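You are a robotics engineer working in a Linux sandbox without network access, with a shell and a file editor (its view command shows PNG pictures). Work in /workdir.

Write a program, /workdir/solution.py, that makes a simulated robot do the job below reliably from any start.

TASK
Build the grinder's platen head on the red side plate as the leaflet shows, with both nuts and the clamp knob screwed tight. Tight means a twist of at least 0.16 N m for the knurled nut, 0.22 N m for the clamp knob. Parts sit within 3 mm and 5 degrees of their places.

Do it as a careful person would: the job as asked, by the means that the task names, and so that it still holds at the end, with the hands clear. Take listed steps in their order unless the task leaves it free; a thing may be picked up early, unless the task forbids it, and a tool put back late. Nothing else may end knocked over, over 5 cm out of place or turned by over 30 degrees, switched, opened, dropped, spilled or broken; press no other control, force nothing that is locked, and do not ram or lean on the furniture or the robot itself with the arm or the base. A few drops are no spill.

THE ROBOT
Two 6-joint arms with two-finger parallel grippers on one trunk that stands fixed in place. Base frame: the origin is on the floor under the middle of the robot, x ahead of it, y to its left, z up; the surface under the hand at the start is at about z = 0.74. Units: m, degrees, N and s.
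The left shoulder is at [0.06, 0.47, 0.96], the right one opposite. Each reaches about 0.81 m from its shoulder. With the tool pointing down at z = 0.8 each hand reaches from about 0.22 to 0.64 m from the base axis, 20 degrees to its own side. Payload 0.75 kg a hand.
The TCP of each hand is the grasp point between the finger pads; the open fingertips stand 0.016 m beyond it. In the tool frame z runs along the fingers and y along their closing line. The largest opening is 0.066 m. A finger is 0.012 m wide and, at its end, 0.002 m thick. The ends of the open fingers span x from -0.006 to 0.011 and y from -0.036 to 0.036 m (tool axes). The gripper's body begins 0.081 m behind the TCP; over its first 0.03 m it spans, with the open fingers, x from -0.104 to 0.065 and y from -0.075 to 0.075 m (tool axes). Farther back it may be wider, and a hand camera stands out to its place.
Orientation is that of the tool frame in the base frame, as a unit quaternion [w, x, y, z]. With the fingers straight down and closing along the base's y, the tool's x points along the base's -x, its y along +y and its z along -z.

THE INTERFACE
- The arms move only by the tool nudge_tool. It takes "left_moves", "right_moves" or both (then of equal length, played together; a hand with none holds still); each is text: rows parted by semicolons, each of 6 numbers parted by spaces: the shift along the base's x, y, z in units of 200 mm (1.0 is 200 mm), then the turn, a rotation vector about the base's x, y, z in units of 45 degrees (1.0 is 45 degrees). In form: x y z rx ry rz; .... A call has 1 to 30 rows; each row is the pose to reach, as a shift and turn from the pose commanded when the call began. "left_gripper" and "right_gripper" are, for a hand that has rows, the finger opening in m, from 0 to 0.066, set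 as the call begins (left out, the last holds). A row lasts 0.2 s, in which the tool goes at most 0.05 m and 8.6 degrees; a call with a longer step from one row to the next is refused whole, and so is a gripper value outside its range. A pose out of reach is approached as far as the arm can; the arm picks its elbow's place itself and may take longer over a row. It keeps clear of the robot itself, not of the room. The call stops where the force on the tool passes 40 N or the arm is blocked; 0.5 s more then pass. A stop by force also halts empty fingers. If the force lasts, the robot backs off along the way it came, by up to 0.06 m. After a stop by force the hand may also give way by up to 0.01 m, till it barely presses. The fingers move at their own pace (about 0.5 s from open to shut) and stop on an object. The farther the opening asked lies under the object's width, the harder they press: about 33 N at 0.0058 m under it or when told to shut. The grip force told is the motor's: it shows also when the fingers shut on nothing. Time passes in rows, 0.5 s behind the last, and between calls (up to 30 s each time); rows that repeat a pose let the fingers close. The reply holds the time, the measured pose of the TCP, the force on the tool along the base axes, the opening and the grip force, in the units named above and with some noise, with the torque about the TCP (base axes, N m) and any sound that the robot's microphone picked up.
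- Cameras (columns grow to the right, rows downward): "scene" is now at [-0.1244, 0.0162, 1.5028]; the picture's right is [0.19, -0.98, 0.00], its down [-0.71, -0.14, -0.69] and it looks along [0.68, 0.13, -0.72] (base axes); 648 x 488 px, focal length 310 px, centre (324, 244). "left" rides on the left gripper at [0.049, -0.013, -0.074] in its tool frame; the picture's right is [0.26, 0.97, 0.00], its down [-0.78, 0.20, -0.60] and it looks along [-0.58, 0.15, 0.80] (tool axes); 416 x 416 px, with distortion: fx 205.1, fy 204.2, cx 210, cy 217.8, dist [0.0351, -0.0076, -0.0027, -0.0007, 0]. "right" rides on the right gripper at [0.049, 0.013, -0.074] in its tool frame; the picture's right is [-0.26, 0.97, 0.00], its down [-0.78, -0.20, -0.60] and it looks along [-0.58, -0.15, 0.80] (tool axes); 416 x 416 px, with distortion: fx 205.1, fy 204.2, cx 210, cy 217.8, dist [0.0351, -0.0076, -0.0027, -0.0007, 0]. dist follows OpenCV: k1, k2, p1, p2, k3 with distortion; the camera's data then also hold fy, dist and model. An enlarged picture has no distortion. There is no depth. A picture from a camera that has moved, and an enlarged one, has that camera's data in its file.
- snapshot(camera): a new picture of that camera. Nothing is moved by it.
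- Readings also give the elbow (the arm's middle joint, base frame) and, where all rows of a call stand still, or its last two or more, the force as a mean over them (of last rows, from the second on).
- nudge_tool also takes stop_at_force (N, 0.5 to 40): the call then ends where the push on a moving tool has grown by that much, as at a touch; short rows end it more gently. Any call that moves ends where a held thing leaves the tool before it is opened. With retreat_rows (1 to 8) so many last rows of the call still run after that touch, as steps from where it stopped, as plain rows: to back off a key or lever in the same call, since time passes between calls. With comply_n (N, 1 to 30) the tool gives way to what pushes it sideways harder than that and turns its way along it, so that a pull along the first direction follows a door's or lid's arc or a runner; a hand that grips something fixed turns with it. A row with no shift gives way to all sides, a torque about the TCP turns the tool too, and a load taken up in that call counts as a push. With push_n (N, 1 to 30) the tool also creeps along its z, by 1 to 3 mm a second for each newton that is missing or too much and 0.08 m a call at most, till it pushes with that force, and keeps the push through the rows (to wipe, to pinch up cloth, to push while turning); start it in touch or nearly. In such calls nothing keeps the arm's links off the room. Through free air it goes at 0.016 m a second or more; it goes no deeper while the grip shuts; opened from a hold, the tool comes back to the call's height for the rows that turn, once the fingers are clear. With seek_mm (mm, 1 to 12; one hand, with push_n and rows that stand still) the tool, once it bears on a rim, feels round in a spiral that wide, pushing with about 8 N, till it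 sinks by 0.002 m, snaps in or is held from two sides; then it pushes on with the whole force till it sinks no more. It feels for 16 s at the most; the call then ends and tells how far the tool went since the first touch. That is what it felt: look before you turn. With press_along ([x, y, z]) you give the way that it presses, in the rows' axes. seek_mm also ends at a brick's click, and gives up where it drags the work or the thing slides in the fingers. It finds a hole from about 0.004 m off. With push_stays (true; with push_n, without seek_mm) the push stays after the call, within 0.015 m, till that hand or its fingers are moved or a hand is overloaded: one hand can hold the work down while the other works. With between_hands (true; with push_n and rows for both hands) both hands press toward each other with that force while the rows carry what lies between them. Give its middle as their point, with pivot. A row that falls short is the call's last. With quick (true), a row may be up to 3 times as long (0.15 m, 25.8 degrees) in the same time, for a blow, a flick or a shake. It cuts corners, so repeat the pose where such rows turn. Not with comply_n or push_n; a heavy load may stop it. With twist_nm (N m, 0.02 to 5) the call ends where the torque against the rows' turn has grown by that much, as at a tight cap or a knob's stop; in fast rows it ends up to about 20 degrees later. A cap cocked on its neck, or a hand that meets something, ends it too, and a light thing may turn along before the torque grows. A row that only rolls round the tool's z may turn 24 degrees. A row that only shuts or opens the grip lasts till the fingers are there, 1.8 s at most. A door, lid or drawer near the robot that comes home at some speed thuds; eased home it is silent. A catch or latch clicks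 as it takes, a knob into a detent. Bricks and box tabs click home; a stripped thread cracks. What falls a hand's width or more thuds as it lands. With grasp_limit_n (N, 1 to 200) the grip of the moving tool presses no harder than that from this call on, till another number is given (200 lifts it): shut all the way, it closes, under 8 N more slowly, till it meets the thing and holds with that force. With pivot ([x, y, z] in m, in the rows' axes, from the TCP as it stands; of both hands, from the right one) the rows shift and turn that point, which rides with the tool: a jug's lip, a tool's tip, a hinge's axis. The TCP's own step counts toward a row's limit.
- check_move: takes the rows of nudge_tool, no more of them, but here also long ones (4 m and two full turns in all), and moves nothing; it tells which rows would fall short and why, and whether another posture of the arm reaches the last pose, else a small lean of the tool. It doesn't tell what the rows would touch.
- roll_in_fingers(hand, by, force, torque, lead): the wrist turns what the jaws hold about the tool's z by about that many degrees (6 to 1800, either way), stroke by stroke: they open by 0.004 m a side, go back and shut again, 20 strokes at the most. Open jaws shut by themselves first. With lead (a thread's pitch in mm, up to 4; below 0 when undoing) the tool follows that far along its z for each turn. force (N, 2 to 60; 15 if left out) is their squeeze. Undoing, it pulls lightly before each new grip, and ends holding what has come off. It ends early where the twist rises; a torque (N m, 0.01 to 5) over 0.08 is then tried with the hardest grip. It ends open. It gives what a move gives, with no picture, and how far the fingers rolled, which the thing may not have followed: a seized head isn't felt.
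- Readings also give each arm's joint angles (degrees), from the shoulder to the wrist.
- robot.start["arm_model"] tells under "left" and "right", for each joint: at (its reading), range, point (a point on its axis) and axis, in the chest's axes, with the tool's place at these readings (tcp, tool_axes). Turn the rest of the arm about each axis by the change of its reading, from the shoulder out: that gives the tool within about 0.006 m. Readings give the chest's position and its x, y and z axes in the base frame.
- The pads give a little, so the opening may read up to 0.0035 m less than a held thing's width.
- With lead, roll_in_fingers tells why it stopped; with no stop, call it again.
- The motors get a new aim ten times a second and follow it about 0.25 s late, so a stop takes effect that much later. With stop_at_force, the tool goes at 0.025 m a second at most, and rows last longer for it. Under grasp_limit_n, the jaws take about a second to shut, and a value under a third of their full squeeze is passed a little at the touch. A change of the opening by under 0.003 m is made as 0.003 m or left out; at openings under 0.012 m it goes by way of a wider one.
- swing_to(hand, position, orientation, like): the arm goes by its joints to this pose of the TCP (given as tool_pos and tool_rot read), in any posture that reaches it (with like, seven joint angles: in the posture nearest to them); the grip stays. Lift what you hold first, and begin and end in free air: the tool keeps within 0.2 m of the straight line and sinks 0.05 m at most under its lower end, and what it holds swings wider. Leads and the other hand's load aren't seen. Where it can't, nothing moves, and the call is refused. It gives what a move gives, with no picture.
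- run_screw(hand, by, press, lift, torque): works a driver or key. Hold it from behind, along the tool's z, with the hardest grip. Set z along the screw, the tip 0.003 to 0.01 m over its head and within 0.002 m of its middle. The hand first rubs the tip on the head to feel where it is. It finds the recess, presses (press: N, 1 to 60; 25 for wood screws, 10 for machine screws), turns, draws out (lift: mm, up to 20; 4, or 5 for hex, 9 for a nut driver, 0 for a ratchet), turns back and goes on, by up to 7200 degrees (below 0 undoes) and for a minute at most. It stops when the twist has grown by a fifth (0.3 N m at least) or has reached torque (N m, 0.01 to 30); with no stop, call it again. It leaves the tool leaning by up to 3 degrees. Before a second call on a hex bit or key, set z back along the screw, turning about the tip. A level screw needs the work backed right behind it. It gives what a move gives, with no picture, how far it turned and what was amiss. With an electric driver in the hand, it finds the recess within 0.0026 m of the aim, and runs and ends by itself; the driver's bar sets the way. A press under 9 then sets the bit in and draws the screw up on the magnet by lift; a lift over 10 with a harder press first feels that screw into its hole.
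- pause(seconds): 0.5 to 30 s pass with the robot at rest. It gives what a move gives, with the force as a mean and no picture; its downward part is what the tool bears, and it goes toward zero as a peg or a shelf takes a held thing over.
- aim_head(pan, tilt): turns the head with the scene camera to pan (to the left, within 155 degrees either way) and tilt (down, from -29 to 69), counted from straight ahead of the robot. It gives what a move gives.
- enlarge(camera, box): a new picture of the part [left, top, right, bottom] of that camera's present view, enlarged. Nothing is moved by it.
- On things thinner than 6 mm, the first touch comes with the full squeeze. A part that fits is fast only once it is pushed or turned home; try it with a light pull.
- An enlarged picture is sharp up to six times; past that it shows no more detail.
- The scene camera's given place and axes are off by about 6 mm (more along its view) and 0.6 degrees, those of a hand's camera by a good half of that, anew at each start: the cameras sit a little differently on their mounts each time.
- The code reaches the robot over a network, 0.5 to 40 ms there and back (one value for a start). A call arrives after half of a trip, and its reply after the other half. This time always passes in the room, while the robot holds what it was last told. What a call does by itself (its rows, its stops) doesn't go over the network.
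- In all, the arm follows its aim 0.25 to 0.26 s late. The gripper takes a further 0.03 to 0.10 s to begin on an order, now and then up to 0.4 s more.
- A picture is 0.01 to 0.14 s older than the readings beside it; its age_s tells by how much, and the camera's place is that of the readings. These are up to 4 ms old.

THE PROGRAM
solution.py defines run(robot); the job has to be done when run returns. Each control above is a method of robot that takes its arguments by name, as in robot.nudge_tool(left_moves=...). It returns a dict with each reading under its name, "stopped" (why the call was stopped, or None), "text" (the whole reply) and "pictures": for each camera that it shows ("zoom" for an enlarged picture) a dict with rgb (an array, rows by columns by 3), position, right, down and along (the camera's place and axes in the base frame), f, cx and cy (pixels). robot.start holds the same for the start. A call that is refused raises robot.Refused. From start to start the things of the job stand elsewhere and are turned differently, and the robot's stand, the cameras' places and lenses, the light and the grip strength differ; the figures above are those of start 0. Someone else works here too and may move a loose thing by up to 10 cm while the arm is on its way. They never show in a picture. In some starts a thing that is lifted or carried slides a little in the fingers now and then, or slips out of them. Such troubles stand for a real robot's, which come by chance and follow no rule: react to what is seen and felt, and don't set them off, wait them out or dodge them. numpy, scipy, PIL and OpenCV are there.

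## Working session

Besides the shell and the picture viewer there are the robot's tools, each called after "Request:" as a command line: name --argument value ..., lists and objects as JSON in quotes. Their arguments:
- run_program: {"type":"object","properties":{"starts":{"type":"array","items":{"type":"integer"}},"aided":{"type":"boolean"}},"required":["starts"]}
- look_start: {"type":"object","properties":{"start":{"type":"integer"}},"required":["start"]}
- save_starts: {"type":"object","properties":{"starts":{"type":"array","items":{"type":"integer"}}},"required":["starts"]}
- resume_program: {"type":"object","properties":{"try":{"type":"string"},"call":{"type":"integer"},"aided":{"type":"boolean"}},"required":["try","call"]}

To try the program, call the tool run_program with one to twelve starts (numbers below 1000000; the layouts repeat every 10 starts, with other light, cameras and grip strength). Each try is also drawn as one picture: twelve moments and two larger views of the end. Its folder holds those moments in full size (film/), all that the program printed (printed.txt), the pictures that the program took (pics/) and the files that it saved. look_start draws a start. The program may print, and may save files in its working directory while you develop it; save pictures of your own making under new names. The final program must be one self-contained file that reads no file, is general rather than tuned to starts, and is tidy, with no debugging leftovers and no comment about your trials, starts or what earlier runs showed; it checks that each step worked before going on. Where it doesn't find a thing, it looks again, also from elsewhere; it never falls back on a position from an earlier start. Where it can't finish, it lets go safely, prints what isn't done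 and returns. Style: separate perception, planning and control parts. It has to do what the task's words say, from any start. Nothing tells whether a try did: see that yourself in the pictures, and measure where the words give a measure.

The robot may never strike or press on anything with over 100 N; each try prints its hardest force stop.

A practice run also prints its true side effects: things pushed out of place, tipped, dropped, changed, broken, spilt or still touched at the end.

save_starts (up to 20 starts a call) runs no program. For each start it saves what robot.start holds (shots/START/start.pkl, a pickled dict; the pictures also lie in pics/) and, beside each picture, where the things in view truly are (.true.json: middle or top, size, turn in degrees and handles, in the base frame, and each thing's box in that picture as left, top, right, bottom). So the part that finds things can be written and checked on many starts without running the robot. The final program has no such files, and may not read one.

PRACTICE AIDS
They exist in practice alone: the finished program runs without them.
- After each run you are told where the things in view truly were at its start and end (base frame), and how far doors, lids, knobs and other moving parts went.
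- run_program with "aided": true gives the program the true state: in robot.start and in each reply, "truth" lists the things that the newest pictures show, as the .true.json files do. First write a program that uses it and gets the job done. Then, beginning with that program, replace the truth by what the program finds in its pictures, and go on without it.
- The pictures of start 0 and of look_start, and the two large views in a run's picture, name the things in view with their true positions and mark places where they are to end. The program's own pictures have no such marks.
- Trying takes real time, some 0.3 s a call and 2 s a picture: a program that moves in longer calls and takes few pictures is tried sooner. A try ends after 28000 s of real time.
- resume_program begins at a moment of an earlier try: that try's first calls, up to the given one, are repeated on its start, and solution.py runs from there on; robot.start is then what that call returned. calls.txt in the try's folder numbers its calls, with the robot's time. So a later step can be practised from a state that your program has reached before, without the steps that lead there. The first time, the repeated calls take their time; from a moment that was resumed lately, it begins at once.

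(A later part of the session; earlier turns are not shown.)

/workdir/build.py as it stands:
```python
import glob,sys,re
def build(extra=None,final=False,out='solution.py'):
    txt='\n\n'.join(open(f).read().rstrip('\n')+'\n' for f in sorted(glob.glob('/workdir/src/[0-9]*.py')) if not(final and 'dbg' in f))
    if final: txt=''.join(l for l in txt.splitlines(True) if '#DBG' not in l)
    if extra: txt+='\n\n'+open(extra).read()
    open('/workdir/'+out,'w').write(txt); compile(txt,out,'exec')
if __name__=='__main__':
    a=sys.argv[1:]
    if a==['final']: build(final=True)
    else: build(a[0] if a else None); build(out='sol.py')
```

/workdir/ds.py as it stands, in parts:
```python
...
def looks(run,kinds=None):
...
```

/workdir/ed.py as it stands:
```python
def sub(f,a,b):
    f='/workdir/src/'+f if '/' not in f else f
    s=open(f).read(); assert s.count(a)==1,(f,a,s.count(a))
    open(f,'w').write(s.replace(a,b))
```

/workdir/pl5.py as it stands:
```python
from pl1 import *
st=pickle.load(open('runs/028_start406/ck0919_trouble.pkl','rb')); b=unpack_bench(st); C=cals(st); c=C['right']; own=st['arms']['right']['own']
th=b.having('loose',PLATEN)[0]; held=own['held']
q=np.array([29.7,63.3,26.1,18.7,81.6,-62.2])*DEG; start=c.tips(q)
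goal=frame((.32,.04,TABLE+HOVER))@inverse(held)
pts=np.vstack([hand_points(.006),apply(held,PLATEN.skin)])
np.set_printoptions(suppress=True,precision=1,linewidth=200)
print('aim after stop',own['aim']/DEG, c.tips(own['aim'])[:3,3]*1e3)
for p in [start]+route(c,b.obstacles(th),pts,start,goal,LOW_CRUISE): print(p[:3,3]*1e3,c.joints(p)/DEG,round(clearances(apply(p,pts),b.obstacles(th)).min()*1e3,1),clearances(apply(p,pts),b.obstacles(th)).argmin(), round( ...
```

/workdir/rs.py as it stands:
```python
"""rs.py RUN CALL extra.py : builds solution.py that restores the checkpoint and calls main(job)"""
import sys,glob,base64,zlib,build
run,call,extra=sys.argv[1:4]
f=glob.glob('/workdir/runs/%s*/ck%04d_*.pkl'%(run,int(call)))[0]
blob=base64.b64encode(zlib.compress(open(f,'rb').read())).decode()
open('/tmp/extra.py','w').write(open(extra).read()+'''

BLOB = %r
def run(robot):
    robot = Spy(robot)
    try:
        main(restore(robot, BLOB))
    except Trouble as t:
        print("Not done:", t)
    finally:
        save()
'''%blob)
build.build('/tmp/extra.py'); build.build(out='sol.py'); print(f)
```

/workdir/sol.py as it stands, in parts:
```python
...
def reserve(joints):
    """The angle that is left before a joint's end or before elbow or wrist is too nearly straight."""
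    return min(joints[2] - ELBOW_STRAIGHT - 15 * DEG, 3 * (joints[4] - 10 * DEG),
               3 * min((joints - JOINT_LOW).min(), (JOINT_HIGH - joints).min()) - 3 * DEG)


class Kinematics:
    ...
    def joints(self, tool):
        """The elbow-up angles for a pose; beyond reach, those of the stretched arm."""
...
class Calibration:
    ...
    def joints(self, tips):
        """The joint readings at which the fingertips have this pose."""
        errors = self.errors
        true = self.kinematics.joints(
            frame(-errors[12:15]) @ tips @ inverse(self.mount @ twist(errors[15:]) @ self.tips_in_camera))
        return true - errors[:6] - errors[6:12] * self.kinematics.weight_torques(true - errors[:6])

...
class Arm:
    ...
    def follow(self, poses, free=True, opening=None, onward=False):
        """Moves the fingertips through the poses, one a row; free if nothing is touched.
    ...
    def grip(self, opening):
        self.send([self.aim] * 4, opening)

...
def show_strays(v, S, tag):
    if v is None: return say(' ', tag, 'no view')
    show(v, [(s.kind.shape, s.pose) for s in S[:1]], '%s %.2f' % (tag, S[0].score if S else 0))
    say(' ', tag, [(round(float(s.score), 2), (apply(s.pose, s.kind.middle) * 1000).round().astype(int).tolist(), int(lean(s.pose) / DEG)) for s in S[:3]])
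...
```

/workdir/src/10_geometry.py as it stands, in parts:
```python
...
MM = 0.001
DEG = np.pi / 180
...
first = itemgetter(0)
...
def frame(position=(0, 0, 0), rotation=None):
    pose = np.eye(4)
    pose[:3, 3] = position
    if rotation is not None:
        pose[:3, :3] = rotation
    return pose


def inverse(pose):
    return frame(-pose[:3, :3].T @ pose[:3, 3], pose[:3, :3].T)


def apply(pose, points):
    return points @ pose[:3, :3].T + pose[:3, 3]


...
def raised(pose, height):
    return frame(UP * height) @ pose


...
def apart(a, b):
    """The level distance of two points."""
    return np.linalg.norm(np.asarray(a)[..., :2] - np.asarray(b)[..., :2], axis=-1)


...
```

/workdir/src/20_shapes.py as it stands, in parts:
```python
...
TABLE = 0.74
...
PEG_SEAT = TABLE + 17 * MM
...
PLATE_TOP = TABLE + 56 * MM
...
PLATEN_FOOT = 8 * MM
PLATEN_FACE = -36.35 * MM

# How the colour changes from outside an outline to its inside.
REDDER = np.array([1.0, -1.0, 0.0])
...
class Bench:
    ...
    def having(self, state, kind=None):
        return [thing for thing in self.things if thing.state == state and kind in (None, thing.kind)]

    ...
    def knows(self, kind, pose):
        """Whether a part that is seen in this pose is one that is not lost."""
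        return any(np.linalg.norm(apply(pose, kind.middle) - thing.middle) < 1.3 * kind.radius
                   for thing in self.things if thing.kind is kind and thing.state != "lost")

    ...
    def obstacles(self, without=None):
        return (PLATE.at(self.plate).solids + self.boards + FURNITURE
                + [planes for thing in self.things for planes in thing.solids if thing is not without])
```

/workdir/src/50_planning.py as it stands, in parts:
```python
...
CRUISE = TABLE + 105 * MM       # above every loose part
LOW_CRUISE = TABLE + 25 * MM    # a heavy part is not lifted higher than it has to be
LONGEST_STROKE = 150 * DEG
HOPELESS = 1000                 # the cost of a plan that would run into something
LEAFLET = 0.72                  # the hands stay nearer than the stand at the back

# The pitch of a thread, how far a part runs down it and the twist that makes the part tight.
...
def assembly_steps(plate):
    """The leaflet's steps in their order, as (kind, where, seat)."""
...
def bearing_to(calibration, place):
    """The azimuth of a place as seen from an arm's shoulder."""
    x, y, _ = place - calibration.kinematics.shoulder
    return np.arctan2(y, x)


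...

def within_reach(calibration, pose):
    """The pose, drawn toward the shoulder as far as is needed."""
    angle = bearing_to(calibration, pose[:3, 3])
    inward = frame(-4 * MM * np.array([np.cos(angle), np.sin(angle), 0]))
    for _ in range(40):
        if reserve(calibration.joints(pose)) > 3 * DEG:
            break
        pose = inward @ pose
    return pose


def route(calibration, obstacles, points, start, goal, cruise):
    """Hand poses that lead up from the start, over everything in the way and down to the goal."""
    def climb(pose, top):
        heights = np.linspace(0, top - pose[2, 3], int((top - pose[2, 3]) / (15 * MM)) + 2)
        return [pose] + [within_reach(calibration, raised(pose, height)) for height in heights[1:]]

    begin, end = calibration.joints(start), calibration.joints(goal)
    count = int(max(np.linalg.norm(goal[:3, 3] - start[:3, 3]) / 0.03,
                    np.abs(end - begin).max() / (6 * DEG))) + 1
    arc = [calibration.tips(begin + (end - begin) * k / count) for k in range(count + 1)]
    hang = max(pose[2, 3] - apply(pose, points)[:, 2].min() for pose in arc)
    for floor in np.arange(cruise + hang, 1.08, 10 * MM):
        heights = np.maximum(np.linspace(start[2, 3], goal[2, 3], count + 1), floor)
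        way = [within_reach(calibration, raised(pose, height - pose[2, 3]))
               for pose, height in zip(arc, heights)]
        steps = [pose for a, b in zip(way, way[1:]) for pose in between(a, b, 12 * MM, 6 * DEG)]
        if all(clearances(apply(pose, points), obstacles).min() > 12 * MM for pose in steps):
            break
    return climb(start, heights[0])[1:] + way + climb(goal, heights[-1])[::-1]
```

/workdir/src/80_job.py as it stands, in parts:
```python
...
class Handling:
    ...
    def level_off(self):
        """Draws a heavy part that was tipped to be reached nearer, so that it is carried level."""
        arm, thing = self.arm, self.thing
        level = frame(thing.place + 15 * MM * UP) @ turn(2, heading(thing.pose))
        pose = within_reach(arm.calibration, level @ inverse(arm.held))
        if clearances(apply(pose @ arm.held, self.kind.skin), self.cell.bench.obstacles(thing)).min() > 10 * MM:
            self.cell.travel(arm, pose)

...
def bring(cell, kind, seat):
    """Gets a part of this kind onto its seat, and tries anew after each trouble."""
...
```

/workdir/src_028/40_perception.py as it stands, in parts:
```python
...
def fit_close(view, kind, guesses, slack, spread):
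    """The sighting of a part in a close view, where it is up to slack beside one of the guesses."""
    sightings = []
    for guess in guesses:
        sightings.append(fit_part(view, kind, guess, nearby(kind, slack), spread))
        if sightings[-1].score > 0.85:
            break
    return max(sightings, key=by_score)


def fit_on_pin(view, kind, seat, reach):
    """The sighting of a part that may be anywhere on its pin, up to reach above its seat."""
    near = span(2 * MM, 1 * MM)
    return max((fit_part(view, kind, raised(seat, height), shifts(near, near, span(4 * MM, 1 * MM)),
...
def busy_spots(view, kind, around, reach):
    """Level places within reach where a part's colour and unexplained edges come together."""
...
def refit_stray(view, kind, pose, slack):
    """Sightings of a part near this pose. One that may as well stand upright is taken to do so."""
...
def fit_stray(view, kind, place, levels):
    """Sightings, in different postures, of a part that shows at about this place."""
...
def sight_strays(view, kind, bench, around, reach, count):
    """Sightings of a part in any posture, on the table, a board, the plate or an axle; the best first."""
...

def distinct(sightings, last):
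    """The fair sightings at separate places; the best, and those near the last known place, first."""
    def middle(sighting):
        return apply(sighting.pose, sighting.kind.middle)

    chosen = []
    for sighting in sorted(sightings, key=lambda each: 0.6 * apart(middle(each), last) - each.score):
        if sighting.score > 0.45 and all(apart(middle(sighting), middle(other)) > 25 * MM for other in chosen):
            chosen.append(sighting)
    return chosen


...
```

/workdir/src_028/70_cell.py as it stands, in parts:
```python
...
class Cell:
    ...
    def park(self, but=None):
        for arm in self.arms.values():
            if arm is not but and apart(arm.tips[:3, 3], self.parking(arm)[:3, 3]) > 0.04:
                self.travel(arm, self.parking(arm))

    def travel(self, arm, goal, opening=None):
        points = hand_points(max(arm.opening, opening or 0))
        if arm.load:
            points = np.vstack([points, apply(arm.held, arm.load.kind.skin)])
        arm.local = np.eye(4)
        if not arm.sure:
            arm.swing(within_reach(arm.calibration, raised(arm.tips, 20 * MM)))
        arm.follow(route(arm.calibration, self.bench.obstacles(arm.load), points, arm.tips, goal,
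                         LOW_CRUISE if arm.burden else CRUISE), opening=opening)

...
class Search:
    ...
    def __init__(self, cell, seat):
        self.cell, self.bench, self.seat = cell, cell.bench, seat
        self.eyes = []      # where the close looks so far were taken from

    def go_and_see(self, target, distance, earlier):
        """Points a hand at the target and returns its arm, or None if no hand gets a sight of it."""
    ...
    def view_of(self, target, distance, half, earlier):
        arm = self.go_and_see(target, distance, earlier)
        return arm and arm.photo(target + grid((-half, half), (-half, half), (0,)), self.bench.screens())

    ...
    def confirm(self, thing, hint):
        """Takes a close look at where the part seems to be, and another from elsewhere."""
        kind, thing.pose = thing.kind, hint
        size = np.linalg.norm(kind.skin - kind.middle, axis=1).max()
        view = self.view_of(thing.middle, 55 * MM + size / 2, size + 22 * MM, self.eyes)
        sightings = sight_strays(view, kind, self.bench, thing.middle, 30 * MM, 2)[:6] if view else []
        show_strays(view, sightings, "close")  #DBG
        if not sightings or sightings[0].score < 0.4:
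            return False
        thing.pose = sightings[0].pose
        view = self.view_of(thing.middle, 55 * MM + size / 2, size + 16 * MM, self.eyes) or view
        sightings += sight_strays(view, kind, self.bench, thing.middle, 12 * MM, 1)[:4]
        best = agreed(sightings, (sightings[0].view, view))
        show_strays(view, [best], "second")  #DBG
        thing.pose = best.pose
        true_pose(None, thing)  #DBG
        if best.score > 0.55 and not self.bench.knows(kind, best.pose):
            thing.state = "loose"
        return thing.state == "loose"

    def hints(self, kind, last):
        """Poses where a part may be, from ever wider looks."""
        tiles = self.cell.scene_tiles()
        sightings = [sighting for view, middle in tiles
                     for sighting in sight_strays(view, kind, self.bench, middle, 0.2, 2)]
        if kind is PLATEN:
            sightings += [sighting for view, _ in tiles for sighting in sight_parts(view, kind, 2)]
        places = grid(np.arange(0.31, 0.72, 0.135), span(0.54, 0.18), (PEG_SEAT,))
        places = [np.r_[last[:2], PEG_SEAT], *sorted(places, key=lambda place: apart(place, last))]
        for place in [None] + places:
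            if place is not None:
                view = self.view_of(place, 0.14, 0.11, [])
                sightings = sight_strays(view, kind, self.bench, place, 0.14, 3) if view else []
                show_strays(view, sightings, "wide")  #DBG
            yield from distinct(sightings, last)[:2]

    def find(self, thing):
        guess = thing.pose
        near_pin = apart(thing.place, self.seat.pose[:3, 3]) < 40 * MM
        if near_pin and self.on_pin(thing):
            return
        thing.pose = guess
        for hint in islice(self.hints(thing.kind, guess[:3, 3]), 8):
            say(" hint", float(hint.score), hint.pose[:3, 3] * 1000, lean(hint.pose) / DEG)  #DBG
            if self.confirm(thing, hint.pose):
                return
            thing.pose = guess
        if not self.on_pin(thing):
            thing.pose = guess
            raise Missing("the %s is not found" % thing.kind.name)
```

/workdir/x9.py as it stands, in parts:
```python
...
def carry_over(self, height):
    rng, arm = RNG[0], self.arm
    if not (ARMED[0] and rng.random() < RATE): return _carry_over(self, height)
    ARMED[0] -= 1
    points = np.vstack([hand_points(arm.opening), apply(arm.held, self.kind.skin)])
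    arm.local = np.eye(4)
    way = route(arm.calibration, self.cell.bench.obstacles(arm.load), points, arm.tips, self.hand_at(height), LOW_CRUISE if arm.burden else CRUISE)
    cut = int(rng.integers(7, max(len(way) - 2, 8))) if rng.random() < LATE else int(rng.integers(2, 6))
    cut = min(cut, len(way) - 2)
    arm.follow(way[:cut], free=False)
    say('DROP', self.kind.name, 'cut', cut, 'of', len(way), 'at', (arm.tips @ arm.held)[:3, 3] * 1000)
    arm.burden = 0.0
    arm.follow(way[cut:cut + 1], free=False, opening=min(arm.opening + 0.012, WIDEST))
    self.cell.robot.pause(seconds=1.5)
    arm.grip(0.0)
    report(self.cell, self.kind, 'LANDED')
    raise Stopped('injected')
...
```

```bash
cd /workdir && sec(){ awk -v a=$2 -v b=$3 '$1+0>=a && $1+0<=b' runs/029_start$1/log.txt | grep -v " fix\|lower\|wiggle\|at entry\|at grasp\|truth" | cut -c1-190; }; sec 419 967 1089; echo; sec 418 848 995
```

```text
967 DROP clamp knob cut 9 of 16 at [594.7 211.5 845.0]
968 TEXT heard: thud
971 LANDED clamp knob [([0.573, 0.206, 0.778], 0, -83.0)]
971 TROUBLE injected
985  hint 0.58 [518.3 252.9 873.6] 76.66
987   close [(0.54, [475, 211, 897], 60), (0.53, [546, 182, 880], 92), (0.52, [552, 178, 874], 94)]
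989   second [(0.29, [493, 259, 904], 47)]
989  hint 0.46 [459.8 233.6 888.4] 67.65
992   close [(0.49, [445, 190, 896], 60), (0.49, [426, 186, 904], 73), (0.48, [438, 189, 904], 76)]
996   second [(0.27, [436, 180, 903], 73)]
1000   wide [(0.68, [696, 145, 753], 96), (0.63, [676, 179, 779], 75), (0.54, [679, 179, 773], 79)]
1000  hint 0.68 [631.5 167.5 760.3] 96.36
1002   close [(0.6, [681, 164, 755], 97), (0.59, [681, 165, 756], 96), (0.53, [683, 166, 757], 83)]
1004   second [(0.47, [685, 155, 761], 79)]
1004  hint 0.63 [609.5 172.8 762.3] 75.79
1006   close [(0.54, [680, 148, 778], 67), (0.52, [681, 148, 774], 77), (0.49, [671, 148, 793], 46)]
1008   second [(0.48, [682, 158, 773], 69)]
1010   wide [(0.97, [595, 213, 810], 0), (0.97, [595, 213, 809], 0), (0.97, [595, 213, 809], 0)]
1010  hint 0.97 [594.7 212.8 740.5] 0.00
1012   close [(0.49, [573, 193, 770], 87), (0.47, [573, 194, 770], 87), (0.44, [571, 196, 773], 68)]
1014   second [(0.45, [593, 221, 804], 94)]
1014  hint 0.53 [600.5  92.4 807.4] 73.58
1017   close [(0.42, [603, 135, 802], 98), (0.36, [579, 186, 840], 58), (0.34, [561, 176, 862], 31)]
1020   second [(0.51, [591, 127, 832], 75)]
1023   wide [(0.62, [834, 143, 770], 95), (0.62, [833, 144, 774], 65), (0.61, [833, 143, 770], 76)]
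1023  hint 0.62 [902.0 154.4 776.8] 95.40
1025   close [(0.57, [810, 166, 787], 78), (0.52, [823, 170, 773], 67), (0.51, [820, 169, 772], 85)]
1027   second [(0.5, [827, 166, 772], 73)]
1027  hint 0.55 [835.1 242.8 758.7] 81.20
1029   close [(0.58, [789, 306, 777], 81), (0.51, [799, 309, 769], 90), (0.49, [799, 309, 769], 91)]
1032   second [(0.42, [795, 315, 754], 82)]
1036  on pin 0.02 [ 2.9 -1.1  5.0] 1.92
1036 TROUBLE the clamp knob is not found
1048  hint 0.56 [518.2 252.7 874.0] 76.51
1051   close [(0.48, [502, 169, 868], 86), (0.37, [503, 199, 897], 68), (0.36, [518, 204, 893], 65)]
1054   second [(0.29, [493, 179, 869], 85)]
1054  hint 0.50 [644.4  58.1 799.6] 63.65
1057   close [(0.52, [576, 7, 808], 94), (0.4, [579, -38, 871], 33), (0.39, [617, 51, 770], 91)]
1059   second [(0.43, [614, 47, 766], 92)]
1062   wide [(0.63, [693, 155, 755], 100), (0.56, [676, 173, 773], 91), (0.56, [543, 270, 895], 77)]
1062  hint 0.63 [628.2 176.0 767.1] 100.30
1064   close [(0.68, [680, 168, 758], 97), (0.67, [681, 168, 758], 96), (0.66, [683, 165, 755], 92)]
1066   second [(0.54, [684, 164, 754], 92)]
1066  hint 0.56 [607.7 185.5 774.5] 91.50
1068   close [(0.53, [695, 150, 765], 73), (0.53, [696, 155, 763], 79), (0.49, [697, 148, 759], 88)]
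1070   second [(0.54, [698, 149, 751], 95)]
1072   wide [(0.95, [595, 213, 809], 0), (0.95, [595, 213, 809], 0), (0.93, [595, 213, 808], 0)]
1072  hint 0.95 [594.6 212.8 740.4] 0.00
1074   close [(0.51, [576, 234, 826], 58), (0.47, [574, 190, 768], 97), (0.45, [574, 188, 769], 68)]
1076   second [(0.43, [572, 223, 826], 58)]
1076  hint 0.61 [604.8 157.1 746.7] 0.00
1078   close [(0.55, [578, 191, 817], 85), (0.55, [571, 186, 821], 74), (0.52, [575, 190, 819], 97)]
1080   second [(0.31, [573, 182, 815], 98)]
1082   wide [(0.66, [852, 135, 761], 77), (0.58, [824, 146, 777], 64), (0.54, [819, 307, 759], 83)]
1082  hint 0.66 [912.2 105.5 746.3] 77.81
1082   close no view
1082  hint 0.58 [878.9 116.1 747.7] 64.65
1084   close [(0.59, [806, 164, 789], 71), (0.55, [823, 168, 777], 67), (0.52, [811, 165, 786], 77)]
1086   second [(0.55, [805, 162, 790], 74)]
1089  on pin 0.00 [ 1.5  0.7 11.6] 2.18
1089 TROUBLE the clamp knob is not found
1089 RESULT FAILED clamp knob the clamp knob is not found

848 DROP platen cut 5 of 31 at [ 605.6 -109.6  864.9]
849 TEXT heard: thud
852 LANDED platen [([0.522, -0.122, 0.776], 74, -89.0)]
852 TROUBLE injected
865  hint 0.64 [ 523.7 -114.5  748.7] 0.00
867   close [(0.33, [470, -60, 777], 0), (0.3, [471, -55, 769], 0), (0.29, [480, -93, 791], 0)]
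867  hint 0.64 [732.1 211.8 752.9] 0.00
870   close [(0.6, [690, 222, 792], 0), (0.58, [691, 223, 791], 0), (0.51, [728, 217, 793], 0)]
872   second [(0.5, [698, 231, 793], 0)]
875   wide [(0.41, [526, -118, 779], 0), (0.4, [527, -118, 777], 0), (0.34, [548, -99, 780], 0)]
877   wide [(0.54, [543, -71, 793], 0), (0.53, [545, -57, 776], 0), (0.51, [550, -74, 795], 0)]
877  hint 0.54 [551.1 -35.2 760.6] 0.00
881   close [(0.39, [504, -67, 776], 0), (0.39, [502, -108, 767], 0), (0.36, [510, -72, 769], 0)]
885   wide [(0.53, [723, 68, 771], 0), (0.5, [652, 58, 769], 0), (0.48, [573, 94, 833], 0)]
885  hint 0.53 [711.4 102.0 739.1] 0.00
888   close [(0.27, [780, 121, 794], 0), (0.26, [712, 159, 777], 0), (0.24, [724, 110, 782], 0)]
888  hint 0.50 [650.7  94.0 737.5] 0.00
890   close [(0.36, [661, 48, 767], 0), (0.18, [643, 51, 767], 0), (0.13, [688, 10, 768], 0)]
893   wide [(0.43, [789, -100, 790], 0), (0.42, [866, -194, 772], 0), (0.4, [791, -102, 789], 0)]
896   wide [(0.32, [730, -49, 789], 0), (0.29, [744, -60, 777], 0), (0.29, [760, -72, 772], 0)]
899   wide [(0.6, [528, -27, 832], 0), (0.56, [481, -126, 781], 0), (0.48, [475, -143, 788], 0)]
899  hint 0.60 [527.3   9.1 800.3] 0.00
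901   close [(0.41, [551, -94, 778], 0), (0.38, [517, 7, 902], 0), (0.35, [551, -23, 771], 0)]
903   second [(0.43, [533, 11, 900], 0)]
903  hint 0.56 [ 517.4 -124.5  749.0] 0.00
905   close [(0.48, [528, -89, 775], 0), (0.48, [527, -74, 794], 0), (0.47, [519, -89, 772], 0)]
908   second [(0.34, [494, -148, 789], 0)]
911   wide [(0.58, [556, -95, 766], 0), (0.57, [556, -96, 766], 0), (0.52, [508, -58, 794], 0)]
911  hint 0.58 [592.4 -94.9 734.1] 0.00
914   close [(0.48, [511, -67, 793], 0), (0.38, [522, -52, 768], 0), (0.38, [496, -60, 768], 0)]
917   second [(0.38, [495, -61, 787], 0)]
921  on pin 0.00 [0.7 2.4 3.0] 0.22
921 TROUBLE the platen is not found
932  hint 0.63 [ 534.3 -115.8  735.7] 0.00
935   close [(0.75, [505, -118, 786], 0), (0.75, [505, -118, 786], 0), (0.64, [498, -95, 786], 0)]
938   second [(0.62, [505, -120, 791], 0)]
938 CARRY platen right cost 0.00 tilt 0.00 0.00 from [ 541.5 -119.5  759.0] 0.00 to [320.0  30.0 740.0] 0.00 0.00 stroke 0.00
940  look platen 0.22 tint 1.00 [11.8  0.3  1.7] [-0.0  0.0  8.5]
940 TROUBLE the platen is not where it was
952  hint 0.66 [ 526.3 -115.1  745.5] 0.00
954   close [(0.46, [501, -143, 786], 0), (0.43, [501, -143, 786], 0), (0.4, [491, -148, 793], 0)]
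957   second [(0.45, [496, -118, 769], 0)]
957  hint 0.49 [487.8 -74.0 786.0] 0.00
959   close [(0.25, [506, -26, 779], 0), (0.25, [514, -56, 776], 0), (0.22, [517, -71, 794], 0)]
961   wide [(0.73, [543, -100, 778], 0), (0.73, [542, -100, 779], 0), (0.72, [543, -99, 778], 0)]
961  hint 0.73 [579.3 -98.6 745.9] 0.00
963   close [(0.37, [513, -117, 785], 0), (0.36, [553, -85, 789], 0), (0.35, [547, -112, 792], 0)]
965   wide [(0.52, [543, -70, 793], 0), (0.4, [542, -114, 773], 0), (0.39, [541, -109, 768], 0)]
965  hint 0.52 [551.2 -35.0 760.6] 0.00
969   close [(0.46, [500, -107, 767], 0), (0.38, [502, -105, 770], 0), (0.36, [488, -91, 778], 0)]
973   second [(0.31, [501, -75, 774], 0)]
975   wide [(0.53, [484, -135, 779], 0), (0.48, [484, -131, 772], 0), (0.47, [525, -56, 787], 0)]
975  hint 0.53 [ 520.1 -134.4  747.4] 0.00
977   close [(0.47, [489, -152, 769], 0), (0.45, [535, -162, 786], 0), (0.4, [511, -185, 786], 0)]
979   second [(0.44, [492, -149, 770], 0)]
979  hint 0.47 [525.4 -20.1 755.4] 0.00
982   close [(0.41, [482, -81, 776], 0), (0.4, [546, -95, 773], 0), (0.38, [497, -75, 783], 0)]
985   second [(0.37, [541, -98, 776], 0)]
987   wide [(0.5, [654, 62, 766], 0), (0.48, [635, 62, 766], 0), (0.46, [719, 49, 779], 0)]
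987  hint 0.50 [653.2  98.4 734.0] 0.00
990   close []
990  hint 0.46 [713.0  84.7 746.7] 0.00
992   close [(0.27, [761, 74, 793], 0), (0.27, [761, 74, 793], 0), (0.25, [756, 69, 795], 0)]
995  on pin 0.00 [ 1.0  2.6 -6.6] 0.46
995 TROUBLE the platen is not found
995 RESULT FAILED platen the platen is not found
```

```bash
cd /workdir && cat > /tmp/e2.py <<'EOF'
from ed import sub
sub('src/50_planning.py','''LEAFLET = 0.72                  # the hands stay nearer than the stand at the back
''','')
sub('src/20_shapes.py','''PLATEN_FACE = -36.35 * MM
''','''PLATEN_FACE = -36.35 * MM
LEAFLET = 0.72      # the work stays nearer than the leaflet's stand at the back
''')
sub('src/40_perception.py','''    sightings = []
    for levels, there, wider in (((TABLE, TABLE + 13 * MM), None, 0), ((PLATE_TOP,), bench.over_plate, 20 * MM),
                                 ((PLATE_TOP + 66 * MM, PLATE_TOP + 75 * MM), bench.over_axle, 20 * MM)):
        spots = busy_spots(view, kind, np.r_[around[:2], np.mean(levels) + 10 * MM], reach + wider)
        for place in islice(filter(there, islice(spots, 30)) if there else spots, count):
            sightings += [seen for seen in fit_stray(view, kind, place, levels) if not bench.knows(kind, seen.pose)]
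    return sorted(sightings, key=by_score, reverse=True)
''','''    sightings = []
    for levels, there, wider, least in (
            ((TABLE, TABLE + 13 * MM), lambda place: place[0] < LEAFLET, 0, 0),
            ((PLATE_TOP,), bench.over_plate, 20 * MM, 0),
            ((PLATE_TOP + 66 * MM, PLATE_TOP + 75 * MM), bench.over_axle, 20 * MM, 0.8)):
        spots = busy_spots(view, kind, np.r_[around[:2], np.mean(levels) + 10 * MM], reach + wider)
        for place in islice(filter(there, islice(spots, 30)), count):
            sightings += [seen for seen in fit_stray(view, kind, place, levels)
                          if seen.score > least and not bench.knows(kind, seen.pose)]
    return sorted(sightings, key=by_score, reverse=True)
''')
sub('src/40_perception.py','''def distinct(sightings, last):
    """The fair sightings at separate places; the best, and those near the last known place, first."""
    def middle(sighting):
        return apply(sighting.pose, sighting.kind.middle)

    chosen = []
    for sighting in sorted(sightings, key=lambda each: 0.6 * apart(middle(each), last) - each.score):
        if sighting.score > 0.45 and all(apart(middle(sighting), middle(other)) > 25 * MM for other in chosen):
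            chosen.append(sighting)
    return chosen
''','''def distinct(sightings, last, refuted):
    """The fair sightings at new and separate places; the best, and those near the last known place, first."""
    def middle(sighting):
        return apply(sighting.pose, sighting.kind.middle)

    chosen = []
    for sighting in sorted(sightings, key=lambda each: 0.6 * apart(middle(each), last) - each.score):
        rivals = chosen + [other for other in refuted if other.score + 0.15 > sighting.score]
        if sighting.score > 0.45 and all(apart(middle(sighting), middle(other)) > 25 * MM for other in rivals):
            chosen.append(sighting)
    return chosen
''')
sub('src/70_cell.py','''        self.eyes = []      # where the close looks so far were taken from
''','''        self.eyes = []      # where the close looks so far were taken from
        self.refuted = []   # sightings that close looks did not bear out
''')
sub('src/70_cell.py','''        kind, thing.pose = thing.kind, hint
        size = np.linalg.norm(kind.skin - kind.middle, axis=1).max()
        view = self.view_of(thing.middle, 55 * MM + size / 2, size + 22 * MM, self.eyes)
        sightings = sight_strays(view, kind, self.bench, thing.middle, 30 * MM, 2)[:6] if view else []
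        show_strays(view, sightings, "close")  #DBG
        if not sightings or sightings[0].score < 0.4:
            return False
''','''        kind, thing.pose = thing.kind, hint.pose
        size = np.linalg.norm(kind.skin - kind.middle, axis=1).max()
        view = self.view_of(thing.middle, 55 * MM + size / 2, size + 22 * MM, self.eyes)
        if view is None:
            return False
        sightings = sight_strays(view, kind, self.bench, thing.middle, 30 * MM, 2)[:6]
        sightings = sorted(sightings + [refit_stray(view, kind, hint.pose, 12 * MM)], key=by_score, reverse=True)
        show_strays(view, sightings, "close")  #DBG
        if sightings[0].score < 0.4:
            return False
''')
sub('src/70_cell.py','''        """Poses where a part may be, from ever wider looks."""''','''        """Sightings of what may be the part, from ever wider looks."""''')
sub('src/70_cell.py','''            yield from distinct(sightings, last)[:2]
''','''            yield from distinct(sightings, last, self.refuted)[:3 if place is None else 2]
''')
sub('src/70_cell.py','''guess[:3, 3]), 8):''','''guess[:3, 3]), 10):''')
sub('src/70_cell.py','''            if self.confirm(thing, hint.pose):
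                return
''','''            if self.confirm(thing, hint):
                return
            self.refuted.append(hint)
''')
EOF
python3 /tmp/e2.py && python3 build.py && cat dr2.py && ls runs/029_start418/v09[23]* runs/029_start417/v09[2-6]*
```

```text
from dr1 import *
import time,multiprocessing as mp
cv2.setNumThreads(1)
def view_of(d,screens=None):
    v=View(dict(rgb=d['rgb'],right=d['eye'][:3,0],down=d['eye'][:3,1],along=d['eye'][:3,2],position=d['eye'][:3,3],f=d['focal'],cx=d['centre'][0]+.5,cy=d['centre'][1]+.5),d['gains'])
    v.screens=list(d['screens']); return v
def setup(r):
    st=r['state']; st['bench'].pop('pegs',None); b=unpack_bench(st)
    off=np.array([.49,.1*(b.plate[1,3]>.05),PLATE_TOP])-b.plate[:3,3]
    return b,off
def centre_of(kind,pose): return apply(pose,np.array([-0.0108*(kind is PLATEN),0,kind.height/2]))
def test(a):
    k,tag=a; r=rec(k); kind=KINDS[r['kind']]; m=r['me']; b,off=setup(r)
    D=[d for d in r['views'] if d['tag']==tag]
    if not D or not m: return None
    c=m['centre']-off; v=view_of(D[0]); t0=time.time()
    hand=v.screens[:4] if tag!='tile' else []
    v.screens=hand+[p for t in b.things if t.state!='lost' for p in t.solids]+PLATE.at(b.plate).solids
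    S=sight_strays(v,kind,b,np.r_[c[:2],TABLE],{'close':.045,'tile':.25}.get(tag,.15),{'close':2}.get(tag,4))
    res=[(float(s.score),centre_of(kind,s.pose)-c,lean(s.pose)/DEG) for s in S]
    im=overlay(v,[(kind.shape,s.pose) for s in S[:1]]); im=cv2.resize(im,(300,300),interpolation=cv2.INTER_AREA)
    cv2.putText(im,'%s %.2f'%(k,res[0][0] if res else 0),(2,14),0,0.5,(0,255,255),1)
    return k,kind.name,m,res,time.time()-t0,im
def keys(hard):
    K=[]
    for f in sorted(glob.glob('runs/023_start*/drop*.pkl')):
        k=f[16:17]+'/'+f[-6:-4]; m=rec(k)['me']
        if m and (not hard or m['tilt']%180>5 or m['foot_top_z'][0]>.78 or (abs(m['foot_top_z'][0]-.757)>.003 and int(k[-1])%2)): K.append(k)
    return K
if __name__=='__main__':
    tag=sys.argv[1]; K=sys.argv[2:] or keys(True)
    R=[x for x in mp.Pool(2).map(test,[(k,tag) for k in K],1) if x]
    bad=[];good=[];false=[]
    for k,n,m,res,dt,im in R:
        tt=min(m['tilt'],180-m['tilt']); tol=.008 if tag=='close' else .02
        ok=res and np.linalg.norm(res[0][1])<tol and (tag!='close' or abs(min(res[0][2],180-res[0][2])-tt)<8)
        false+=[(round(x[0],2),k,n[:5]) for x in res if np.linalg.norm(x[1])>.03]
        if ok: good.append((round(res[0][0],2),k,n[:5]))
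        if not ok or res[0][0]<.6: bad.append(im); print(k,n,'t',m['tilt'],[('%.2f'%s,(e*1000).round().astype(int).tolist(),int(t)) for s,e,t in res[:2]])
    print(len(good),'of',len(R),'time',np.mean([x[4] for x in R]),'\nlowest',sorted(good)[:8],'\nfalse',sorted(false)[::-1][:6])
    if bad: sheet(bad[:20],5,'/tmp/a.jpg')
runs/029_start417/v0938_close.jpg
runs/029_start417/v0940_second.jpg
runs/029_start417/v0943_close.jpg
runs/029_start417/v0945_second.jpg
runs/029_start417/v0948_part.jpg
runs/029_start417/v0962_close.jpg
runs/029_start417/v0964_second.jpg
runs/029_start417/v0967_close.jpg
runs/029_start417/v0969_second.jpg
runs/029_start418/v0920_fix.jpg
runs/029_start418/v0921_part.jpg
runs/029_start418/v0935_close.jpg
runs/029_start418/v0938_second.jpg
```

```bash
cd /workdir && cat > /tmp/e3.py <<'EOF'
from ed import sub
sub('src/40_perception.py','''        rivals = chosen + [other for other in refuted if other.score + 0.15 > sighting.score]
''','''        rivals = chosen + (refuted if sighting.score < 0.8 else [])
''')
sub('src/50_planning.py','''def within_reach(calibration, pose):
    """The pose, drawn toward the shoulder as far as is needed."""
    angle = bearing_to(calibration, pose[:3, 3])
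    inward = frame(-4 * MM * np.array([np.cos(angle), np.sin(angle), 0]))
    for _ in range(40):
        if reserve(calibration.joints(pose)) > 3 * DEG:
            break
        pose = inward @ pose
    return pose


def route(calibration, obstacles, points, start, goal, cruise):
    """Hand poses that lead up from the start, over everything in the way and down to the goal."""
    def climb(pose, top):
        heights = np.linspace(0, top - pose[2, 3], int((top - pose[2, 3]) / (15 * MM)) + 2)
        return [pose] + [within_reach(calibration, raised(pose, height)) for height in heights[1:]]

    begin, end = calibration.joints(start), calibration.joints(goal)
''','''def within_reach(calibration, pose, spare=3 * DEG):
    """The pose, drawn toward the shoulder until the joints have this reserve."""
    angle = bearing_to(calibration, pose[:3, 3])
    inward = -np.array([np.cos(angle), np.sin(angle), 0])
    for _ in range(40):
        lack = spare - reserve(calibration.joints(pose))
        if lack <= 0:
            break
        pose = frame(inward * min(0.4 + 0.3 * lack / DEG, 8) * MM) @ pose
    return pose


def route(calibration, obstacles, points, start, goal, heavy):
    """Hand poses that lead up from the start, over everything in the way and down to the goal."""
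    def climb(pose, top):
        heights = np.linspace(0, top - pose[2, 3], int((top - pose[2, 3]) / (15 * MM)) + 2)
        return [pose] + [within_reach(calibration, raised(pose, height), spare) for height in heights[1:]]

    cruise, spare = (LOW_CRUISE, HEAVY_RESERVE) if heavy else (CRUISE, 3 * DEG)
    begin, end = calibration.joints(start), calibration.joints(goal)
''')
sub('src/50_planning.py','''        way = [within_reach(calibration, raised(pose, height - pose[2, 3]))
''','''        way = [within_reach(calibration, raised(pose, height - pose[2, 3]), spare)
''')
sub('src/50_planning.py','''LONGEST_STROKE =''','''HEAVY_RESERVE = 14 * DEG        # nor is it carried on a stretched arm
LONGEST_STROKE =''')
sub('src/70_cell.py','''        arm.follow(route(arm.calibration, self.bench.obstacles(arm.load), points, arm.tips, goal,
                         LOW_CRUISE if arm.burden else CRUISE), opening=opening)''','''        arm.follow(route(arm.calibration, self.bench.obstacles(arm.load), points, arm.tips, goal, arm.burden > 0),
                   opening=opening)''')
sub('src/80_job.py','pose = within_reach(arm.calibration, level @ inverse(arm.held))','pose = within_reach(arm.calibration, level @ inverse(arm.held), HEAVY_RESERVE)')
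sub('x9.py','LOW_CRUISE if arm.burden else CRUISE','arm.burden > 0')
EOF
python3 /tmp/e3.py && python3 build.py && sed -i 's/LOW_CRUISE/True/' pl5.py && python3 pl5.py | cut -c1-150 && cat > x10.py <<'EOF'
def main(job):
    for a in job.arms.values(): a.sure = True
    kind, where, seat = assembly_steps(job.bench.plate)[-2]
    bring(job, kind, seat)
    job.park()
EOF
python3 rs.py 029_start419 864 x10.py; awk '$1+0>=864 && $1+0<=900' runs/029_start419/log.txt | cut -c1-200
```

```text
864  look nut 0.96 tint 1.00 [0.4 0.4 0.4] [ 0.1 -0.1  0.0]
864    truth [ 0.5 -0.0 -0.2] tilt 0 mine 0.00 at [0.49, 0.01, 0.885]
864 RESULT ok nut
864 CARRY platen right cost 6.50 tilt 30.00 30.73 from [668.4 -91.4 739.8] 0.00 to [340.0   0.0 740.0] 0.00 0.00 stroke 0.00
866  look platen 0.94 tint 1.00 [ 4.7 -0.8  1.6] [-0.0 -0.0 -0.1]
868  look platen 0.93 tint 1.00 [-0.1 -0.4 -0.6] [-0.0 -0.0  0.2]
870  at grasp [ 0.4  0.6 -0.3]
871  gripped 5.80 26.80 [ 0.4  0.8 -0.2]
873  look platen 0.83 tint 1.00 [0.4 0.2 0.3] [-0.1 -0.4 -0.1]
873    truth [ 1.1  0.9 -0.4] tilt 7 mine 7.66 at [0.644, -0.093, 0.804]
875 STOPPED stopped in row 5 (right hand): the force on the tool passed its limit at 40 N (the readings are from after the stop); the commanded pose is now the measured one
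875 TROUBLE the right hand was stopped: stopped in row 5 (right hand): the force on the tool passed its limit at 40 N (the readings are from after the stop); the commanded pose is now the measured one
897  hint 1.00 [679.9 -95.5 738.0] 0.00
899   close [(0.94, [645, -82, 773], 0), (0.52, [640, -84, 780], 0), (0.52, [648, -79, 774], 0)]Traceback (most recent call last):
  File "/tmp/e3.py", line 53, in <module>
    sub('x9.py','LOW_CRUISE if arm.burden else CRUISE','arm.burden > 0')
    ~~~^^^^^^^^^^^^^^^^^^^^^^^^^^^^^^^^^^^^^^^^^^^^^^^^^^^^^^^^^^^^^^^^^
  File "/workdir/ed.py", line 3, in sub
    s=open(f).read(); assert s.count(a)==1,(f,a,s.count(a))
      ~~~~^^^
FileNotFoundError: [Errno 2] No such file or directory: '/workdir/src/x9.py'
Traceback (most recent call last):
  File "/workdir/rs.py", line 6, in <module>
    open('/tmp/extra.py','w').write(open(extra).read()+'''
                                    ~~~~^^^^^^^
FileNotFoundError: [Errno 2] No such file or directory: 'x10.py'
```

```bash
cd /workdir && sed -i 's/LOW_CRUISE if arm.burden else CRUISE/arm.burden > 0/' x9.py && python3 build.py && sed -i 's/LOW_CRUISE/True/' pl5.py && python3 pl5.py | cut -c1-150; cat > x10.py <<'EOF'
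def main(job):
    for a in job.arms.values(): a.sure = True
    kind, where, seat = assembly_steps(job.bench.plate)[-2]
    bring(job, kind, seat)
    job.park()
EOF
python3 rs.py 029_start419 864 x10.py
```

```text
aim after stop [ 29.7  61.4  31.7  18.4  82.5 -62. ] [ 551.1 -113.7  827.5]
[ 568.4 -103.5  839.6] [ 29.7  63.3  26.1  18.7  81.6 -62.2] 56.6 0 0
[ 554.6 -113.4  853.1] [ 29.5  54.7  40.4  19.1  76.3 -64.2] 53.1 0 0
[ 552.7 -114.8  866.6] [ 29.5  53.4  40.3  19.   77.6 -63.8] 52.9 0 0
[ 550.2 -116.6  880.1] [ 29.5  52.   40.5  18.9  78.8 -63.4] 52.4 0 0
[ 547.8 -118.3  893.6] [ 29.4  50.7  40.4  18.8  80.2 -63. ] 55.5 0 0
[ 545.1 -120.3  907.1] [ 29.4  49.4  40.3  18.8  81.5 -62.6] 63.2 29 0
[ 541.9 -122.6  920.6] [ 29.3  48.   40.3  18.7  82.8 -62.2] 62.9 29 0
[ 538.3 -125.2  934.1] [ 29.3  46.5  40.5  18.7  84.  -61.8] 63.2 29 0
[ 534.9 -127.7  947.6] [ 29.2  45.2  40.3  18.6  85.5 -61.4] 64.0 29 0
[ 534.9 -127.7  947.6] [ 29.2  45.2  40.3  18.6  85.5 -61.4] 64.0 29 0
[ 519.8 -103.   947.6] [ 32.2  45.1  40.4  18.1  84.5 -58.1] 44.6 35 0
[503.7 -78.8 947.6] [ 35.3  45.2  40.3  17.5  83.8 -54.8] 21.9 39 0
[486.3 -55.4 947.6] [ 38.3  45.2  40.2  16.9  83.  -51.5] 21.8 39 0
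[467.4 -33.3 947.6] [ 41.3  45.1  40.5  16.2  82.  -48.2] 21.6 39 0
[447.8 -11.6 947.6] [ 44.4  45.2  40.3  15.4  81.3 -45. ] 21.5 39 0
[426.8   8.7 947.6] [ 47.4  45.1  40.4  14.6  80.5 -41.8] 21.5 39 0
[400.4  21.7 947.6] [ 50.4  42.3  45.5  13.9  77.5 -39.2] 21.7 39 0
[371.7  30.1 947.6] [ 53.4  38.8  51.8  13.3  74.  -36.8] 45.2 29 0
[342.5  35.9 947.6] [ 56.3  35.4  57.8  12.6  70.7 -34.3] 65.0 29 0
[313.1  39.1 947.6] [ 59.3  32.1  63.6  11.9  67.6 -31.8] 94.1 29 0
[283.7  39.7 947.6] [ 62.2  28.9  69.1  11.2  64.7 -29.2] 75.7 23 0
[283.7  39.7 947.6] [ 62.2  28.9  69.1  11.2  64.7 -29.2] 75.7 23 0
[283.7  39.7 932.6] [ 62.2  29.4  71.1  11.4  62.2 -29.8] 75.7 23 0
[283.7  39.7 917.7] [ 62.2  30.   73.   11.7  59.7 -30.3] 72.1 23 0
[283.7  39.7 902.7] [ 62.2  30.8  74.6  12.   57.4 -30.9] 68.0 23 0
[283.7  39.7 887.8] [ 62.2  31.7  76.   12.3  55.1 -31.4] 62.0 23 0
[283.7  39.7 872.8] [ 62.2  32.7  77.3  12.7  52.9 -32. ] 57.7 23 0
[283.7  39.7 857.9] [ 62.2  33.8  78.5  13.1  50.7 -32.7] 52.9 23 0
[283.7  39.7 842.9] [ 62.2  35.   79.4  13.5  48.6 -33.3] 46.8 23 0
[283.7  39.7 828. ] [ 62.2  36.3  80.2  13.9  46.5 -33.9] 43.8 23 0
[283.7  39.7 813. ] [ 62.2  37.7  80.9  14.4  44.6 -34.6] 30.9 22 0
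[283.7  39.7 798.1] [ 62.2  39.1  81.4  14.9  42.6 -35.3] 16.0 22 0
/workdir/runs/029_start419/ck0864_platen.pkl
```

Request:
resume_program --try "029_start419" --call 864 --aided true

```text
start 419: the program ran to its end; ended at 1679 s after 58 calls; force stops 0; side effects: none; picture: runs/030_start419/film.png
truly, at the start (base frame, m): short spacer middle [0.483, 0.274, 0.763], turned -88.0 degrees; sealed bearing middle [0.478, 0.398, 0.762], turned -88.0 degrees; distance sleeve middle [0.49, -0.103, 0.775], turned -120.0 degrees; rubber tyred wheel middle [0.489, -0.298, 0.764], turned -96.0 degrees; sealed bearing middle [0.54, 0.4, 0.762], turned -88.0 degrees; thrust washer middle [0.602, 0.403, 0.759], turned -88.0 degrees; short spacer middle [0.545, 0.276, 0.763], turned -88.0 degrees; sealed bearing middle [0.481, 0.336, 0.762], turned -88.0 degrees; distance sleeve middle [0.459, -0.156, 0.775], turned -120.0 degrees; blue idler wheel middle [0.656, -0.266, 0.764], turned -92.0 degrees; sealed bearing middle [0.543, 0.338, 0.762], turned -88.0 degrees; thrust washer middle [0.605, 0.341, 0.759], turned -88.0 degrees; flat platen middle [0.643, -0.094, 0.772], turned -113.0 degrees; knurled nut middle [0.437, -0.071, 0.764], turned -120.0 degrees; knurled nut middle [0.405, -0.125, 0.764], turned -120.0 degrees; clamp knob middle [0.607, 0.279, 0.795], turned -88.0 degrees
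truly, at the end (base frame, m): short spacer middle [0.49, 0.19, 0.802], turned 166.0 degrees; sealed bearing middle [0.49, 0.19, 0.813], turned -109.0 degrees; rubber tyred wheel middle [0.49, 0.19, 0.836], turned -37.0 degrees; sealed bearing middle [0.49, 0.19, 0.859], turned -61.0 degrees; thrust washer middle [0.49, 0.19, 0.867], turned -59.0 degrees; short spacer middle [0.49, 0.01, 0.802], turned -84.0 degrees; sealed bearing middle [0.49, 0.01, 0.813], turned -133.0 degrees; blue idler wheel middle [0.49, 0.01, 0.836], turned -100.0 degrees; sealed bearing middle [0.49, 0.01, 0.859], turned -147.0 degrees; thrust washer middle [0.49, 0.01, 0.867], turned 179.0 degrees; flat platen middle [0.493, 0.099, 0.828], turned -90.0 degrees; knurled nut middle [0.49, 0.19, 0.885], turned 156.0 degrees; knurled nut middle [0.49, 0.01, 0.885], turned -112.0 degrees; clamp knob middle [0.606, 0.279, 0.795], turned -88.0 degrees
```

```bash
cd /workdir && cat > x11.py <<'EOF'
def main(job):
    for a in job.arms.values():
        a.sure = False
        if a.load:
            thing = a.load; a.load = None; a.burden = 0.0; a.grip(0.04)
            thing.state, thing.top_known, thing.pose = 'lost', False, frame((*thing.place[:2], PEG_SEAT))
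    kind, where, seat = assembly_steps(job.bench.plate)[len(job.bench.having('fitted'))]
    bring(job, kind, seat)
    job.park()
EOF
python3 rs.py 029_start413 751 x11.py
```

```text
/workdir/runs/029_start413/ck0751_trouble.pkl
```

Request:
resume_program --try "029_start413" --call 751 --aided true

```text
start 413: the program ran to its end; ended at 2054 s after 295 calls; force stops 0; side effects: none; picture: runs/031_start413/film.png
truly, at the start (base frame, m): short spacer middle [0.437, 0.353, 0.763], turned -126.0 degrees; sealed bearing middle [0.51, 0.454, 0.762], turned -126.0 degrees; distance sleeve middle [0.532, -0.072, 0.775], turned -118.0 degrees; rubber tyred wheel middle [0.414, -0.253, 0.764], turned -57.0 degrees; sealed bearing middle [0.56, 0.418, 0.762], turned -126.0 degrees; thrust washer middle [0.61, 0.381, 0.759], turned -126.0 degrees; short spacer middle [0.487, 0.317, 0.763], turned -126.0 degrees; sealed bearing middle [0.474, 0.404, 0.762], turned -126.0 degrees; distance sleeve middle [0.504, -0.127, 0.775], turned -118.0 degrees; blue idler wheel middle [0.658, -0.241, 0.764], turned -77.0 degrees; sealed bearing middle [0.524, 0.367, 0.762], turned -126.0 degrees; thrust washer middle [0.574, 0.331, 0.759], turned -126.0 degrees; flat platen middle [0.628, -0.129, 0.772], turned -97.0 degrees; knurled nut middle [0.478, -0.043, 0.764], turned -118.0 degrees; knurled nut middle [0.449, -0.098, 0.764], turned -118.0 degrees; clamp knob middle [0.538, 0.281, 0.795], turned -126.0 degrees
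truly, at the end (base frame, m): short spacer middle [0.49, 0.01, 0.802], turned -124.0 degrees; rubber tyred wheel middle [0.49, 0.19, 0.836], turned 10.0 degrees; sealed bearing middle [0.49, 0.01, 0.813], turned -144.0 degrees; thrust washer middle [0.49, 0.01, 0.867], turned 99.0 degrees; short spacer middle [0.49, 0.19, 0.802], turned -139.0 degrees; sealed bearing middle [0.49, 0.01, 0.859], turned -99.0 degrees; blue idler wheel middle [0.49, 0.01, 0.836], turned -32.0 degrees; sealed bearing middle [0.49, 0.19, 0.859], turned -121.0 degrees; thrust washer middle [0.49, 0.19, 0.867], turned -70.0 degrees; flat platen middle [0.628, -0.129, 0.772], turned -97.0 degrees; knurled nut middle [0.478, -0.043, 0.764], turned -118.0 degrees; knurled nut middle [0.49, 0.19, 0.877], turned 179.0 degrees; clamp knob middle [0.537, 0.281, 0.795], turned -126.0 degrees; bearing board middle [0.523, 0.368, 0.755], turned -126.0 degrees
```

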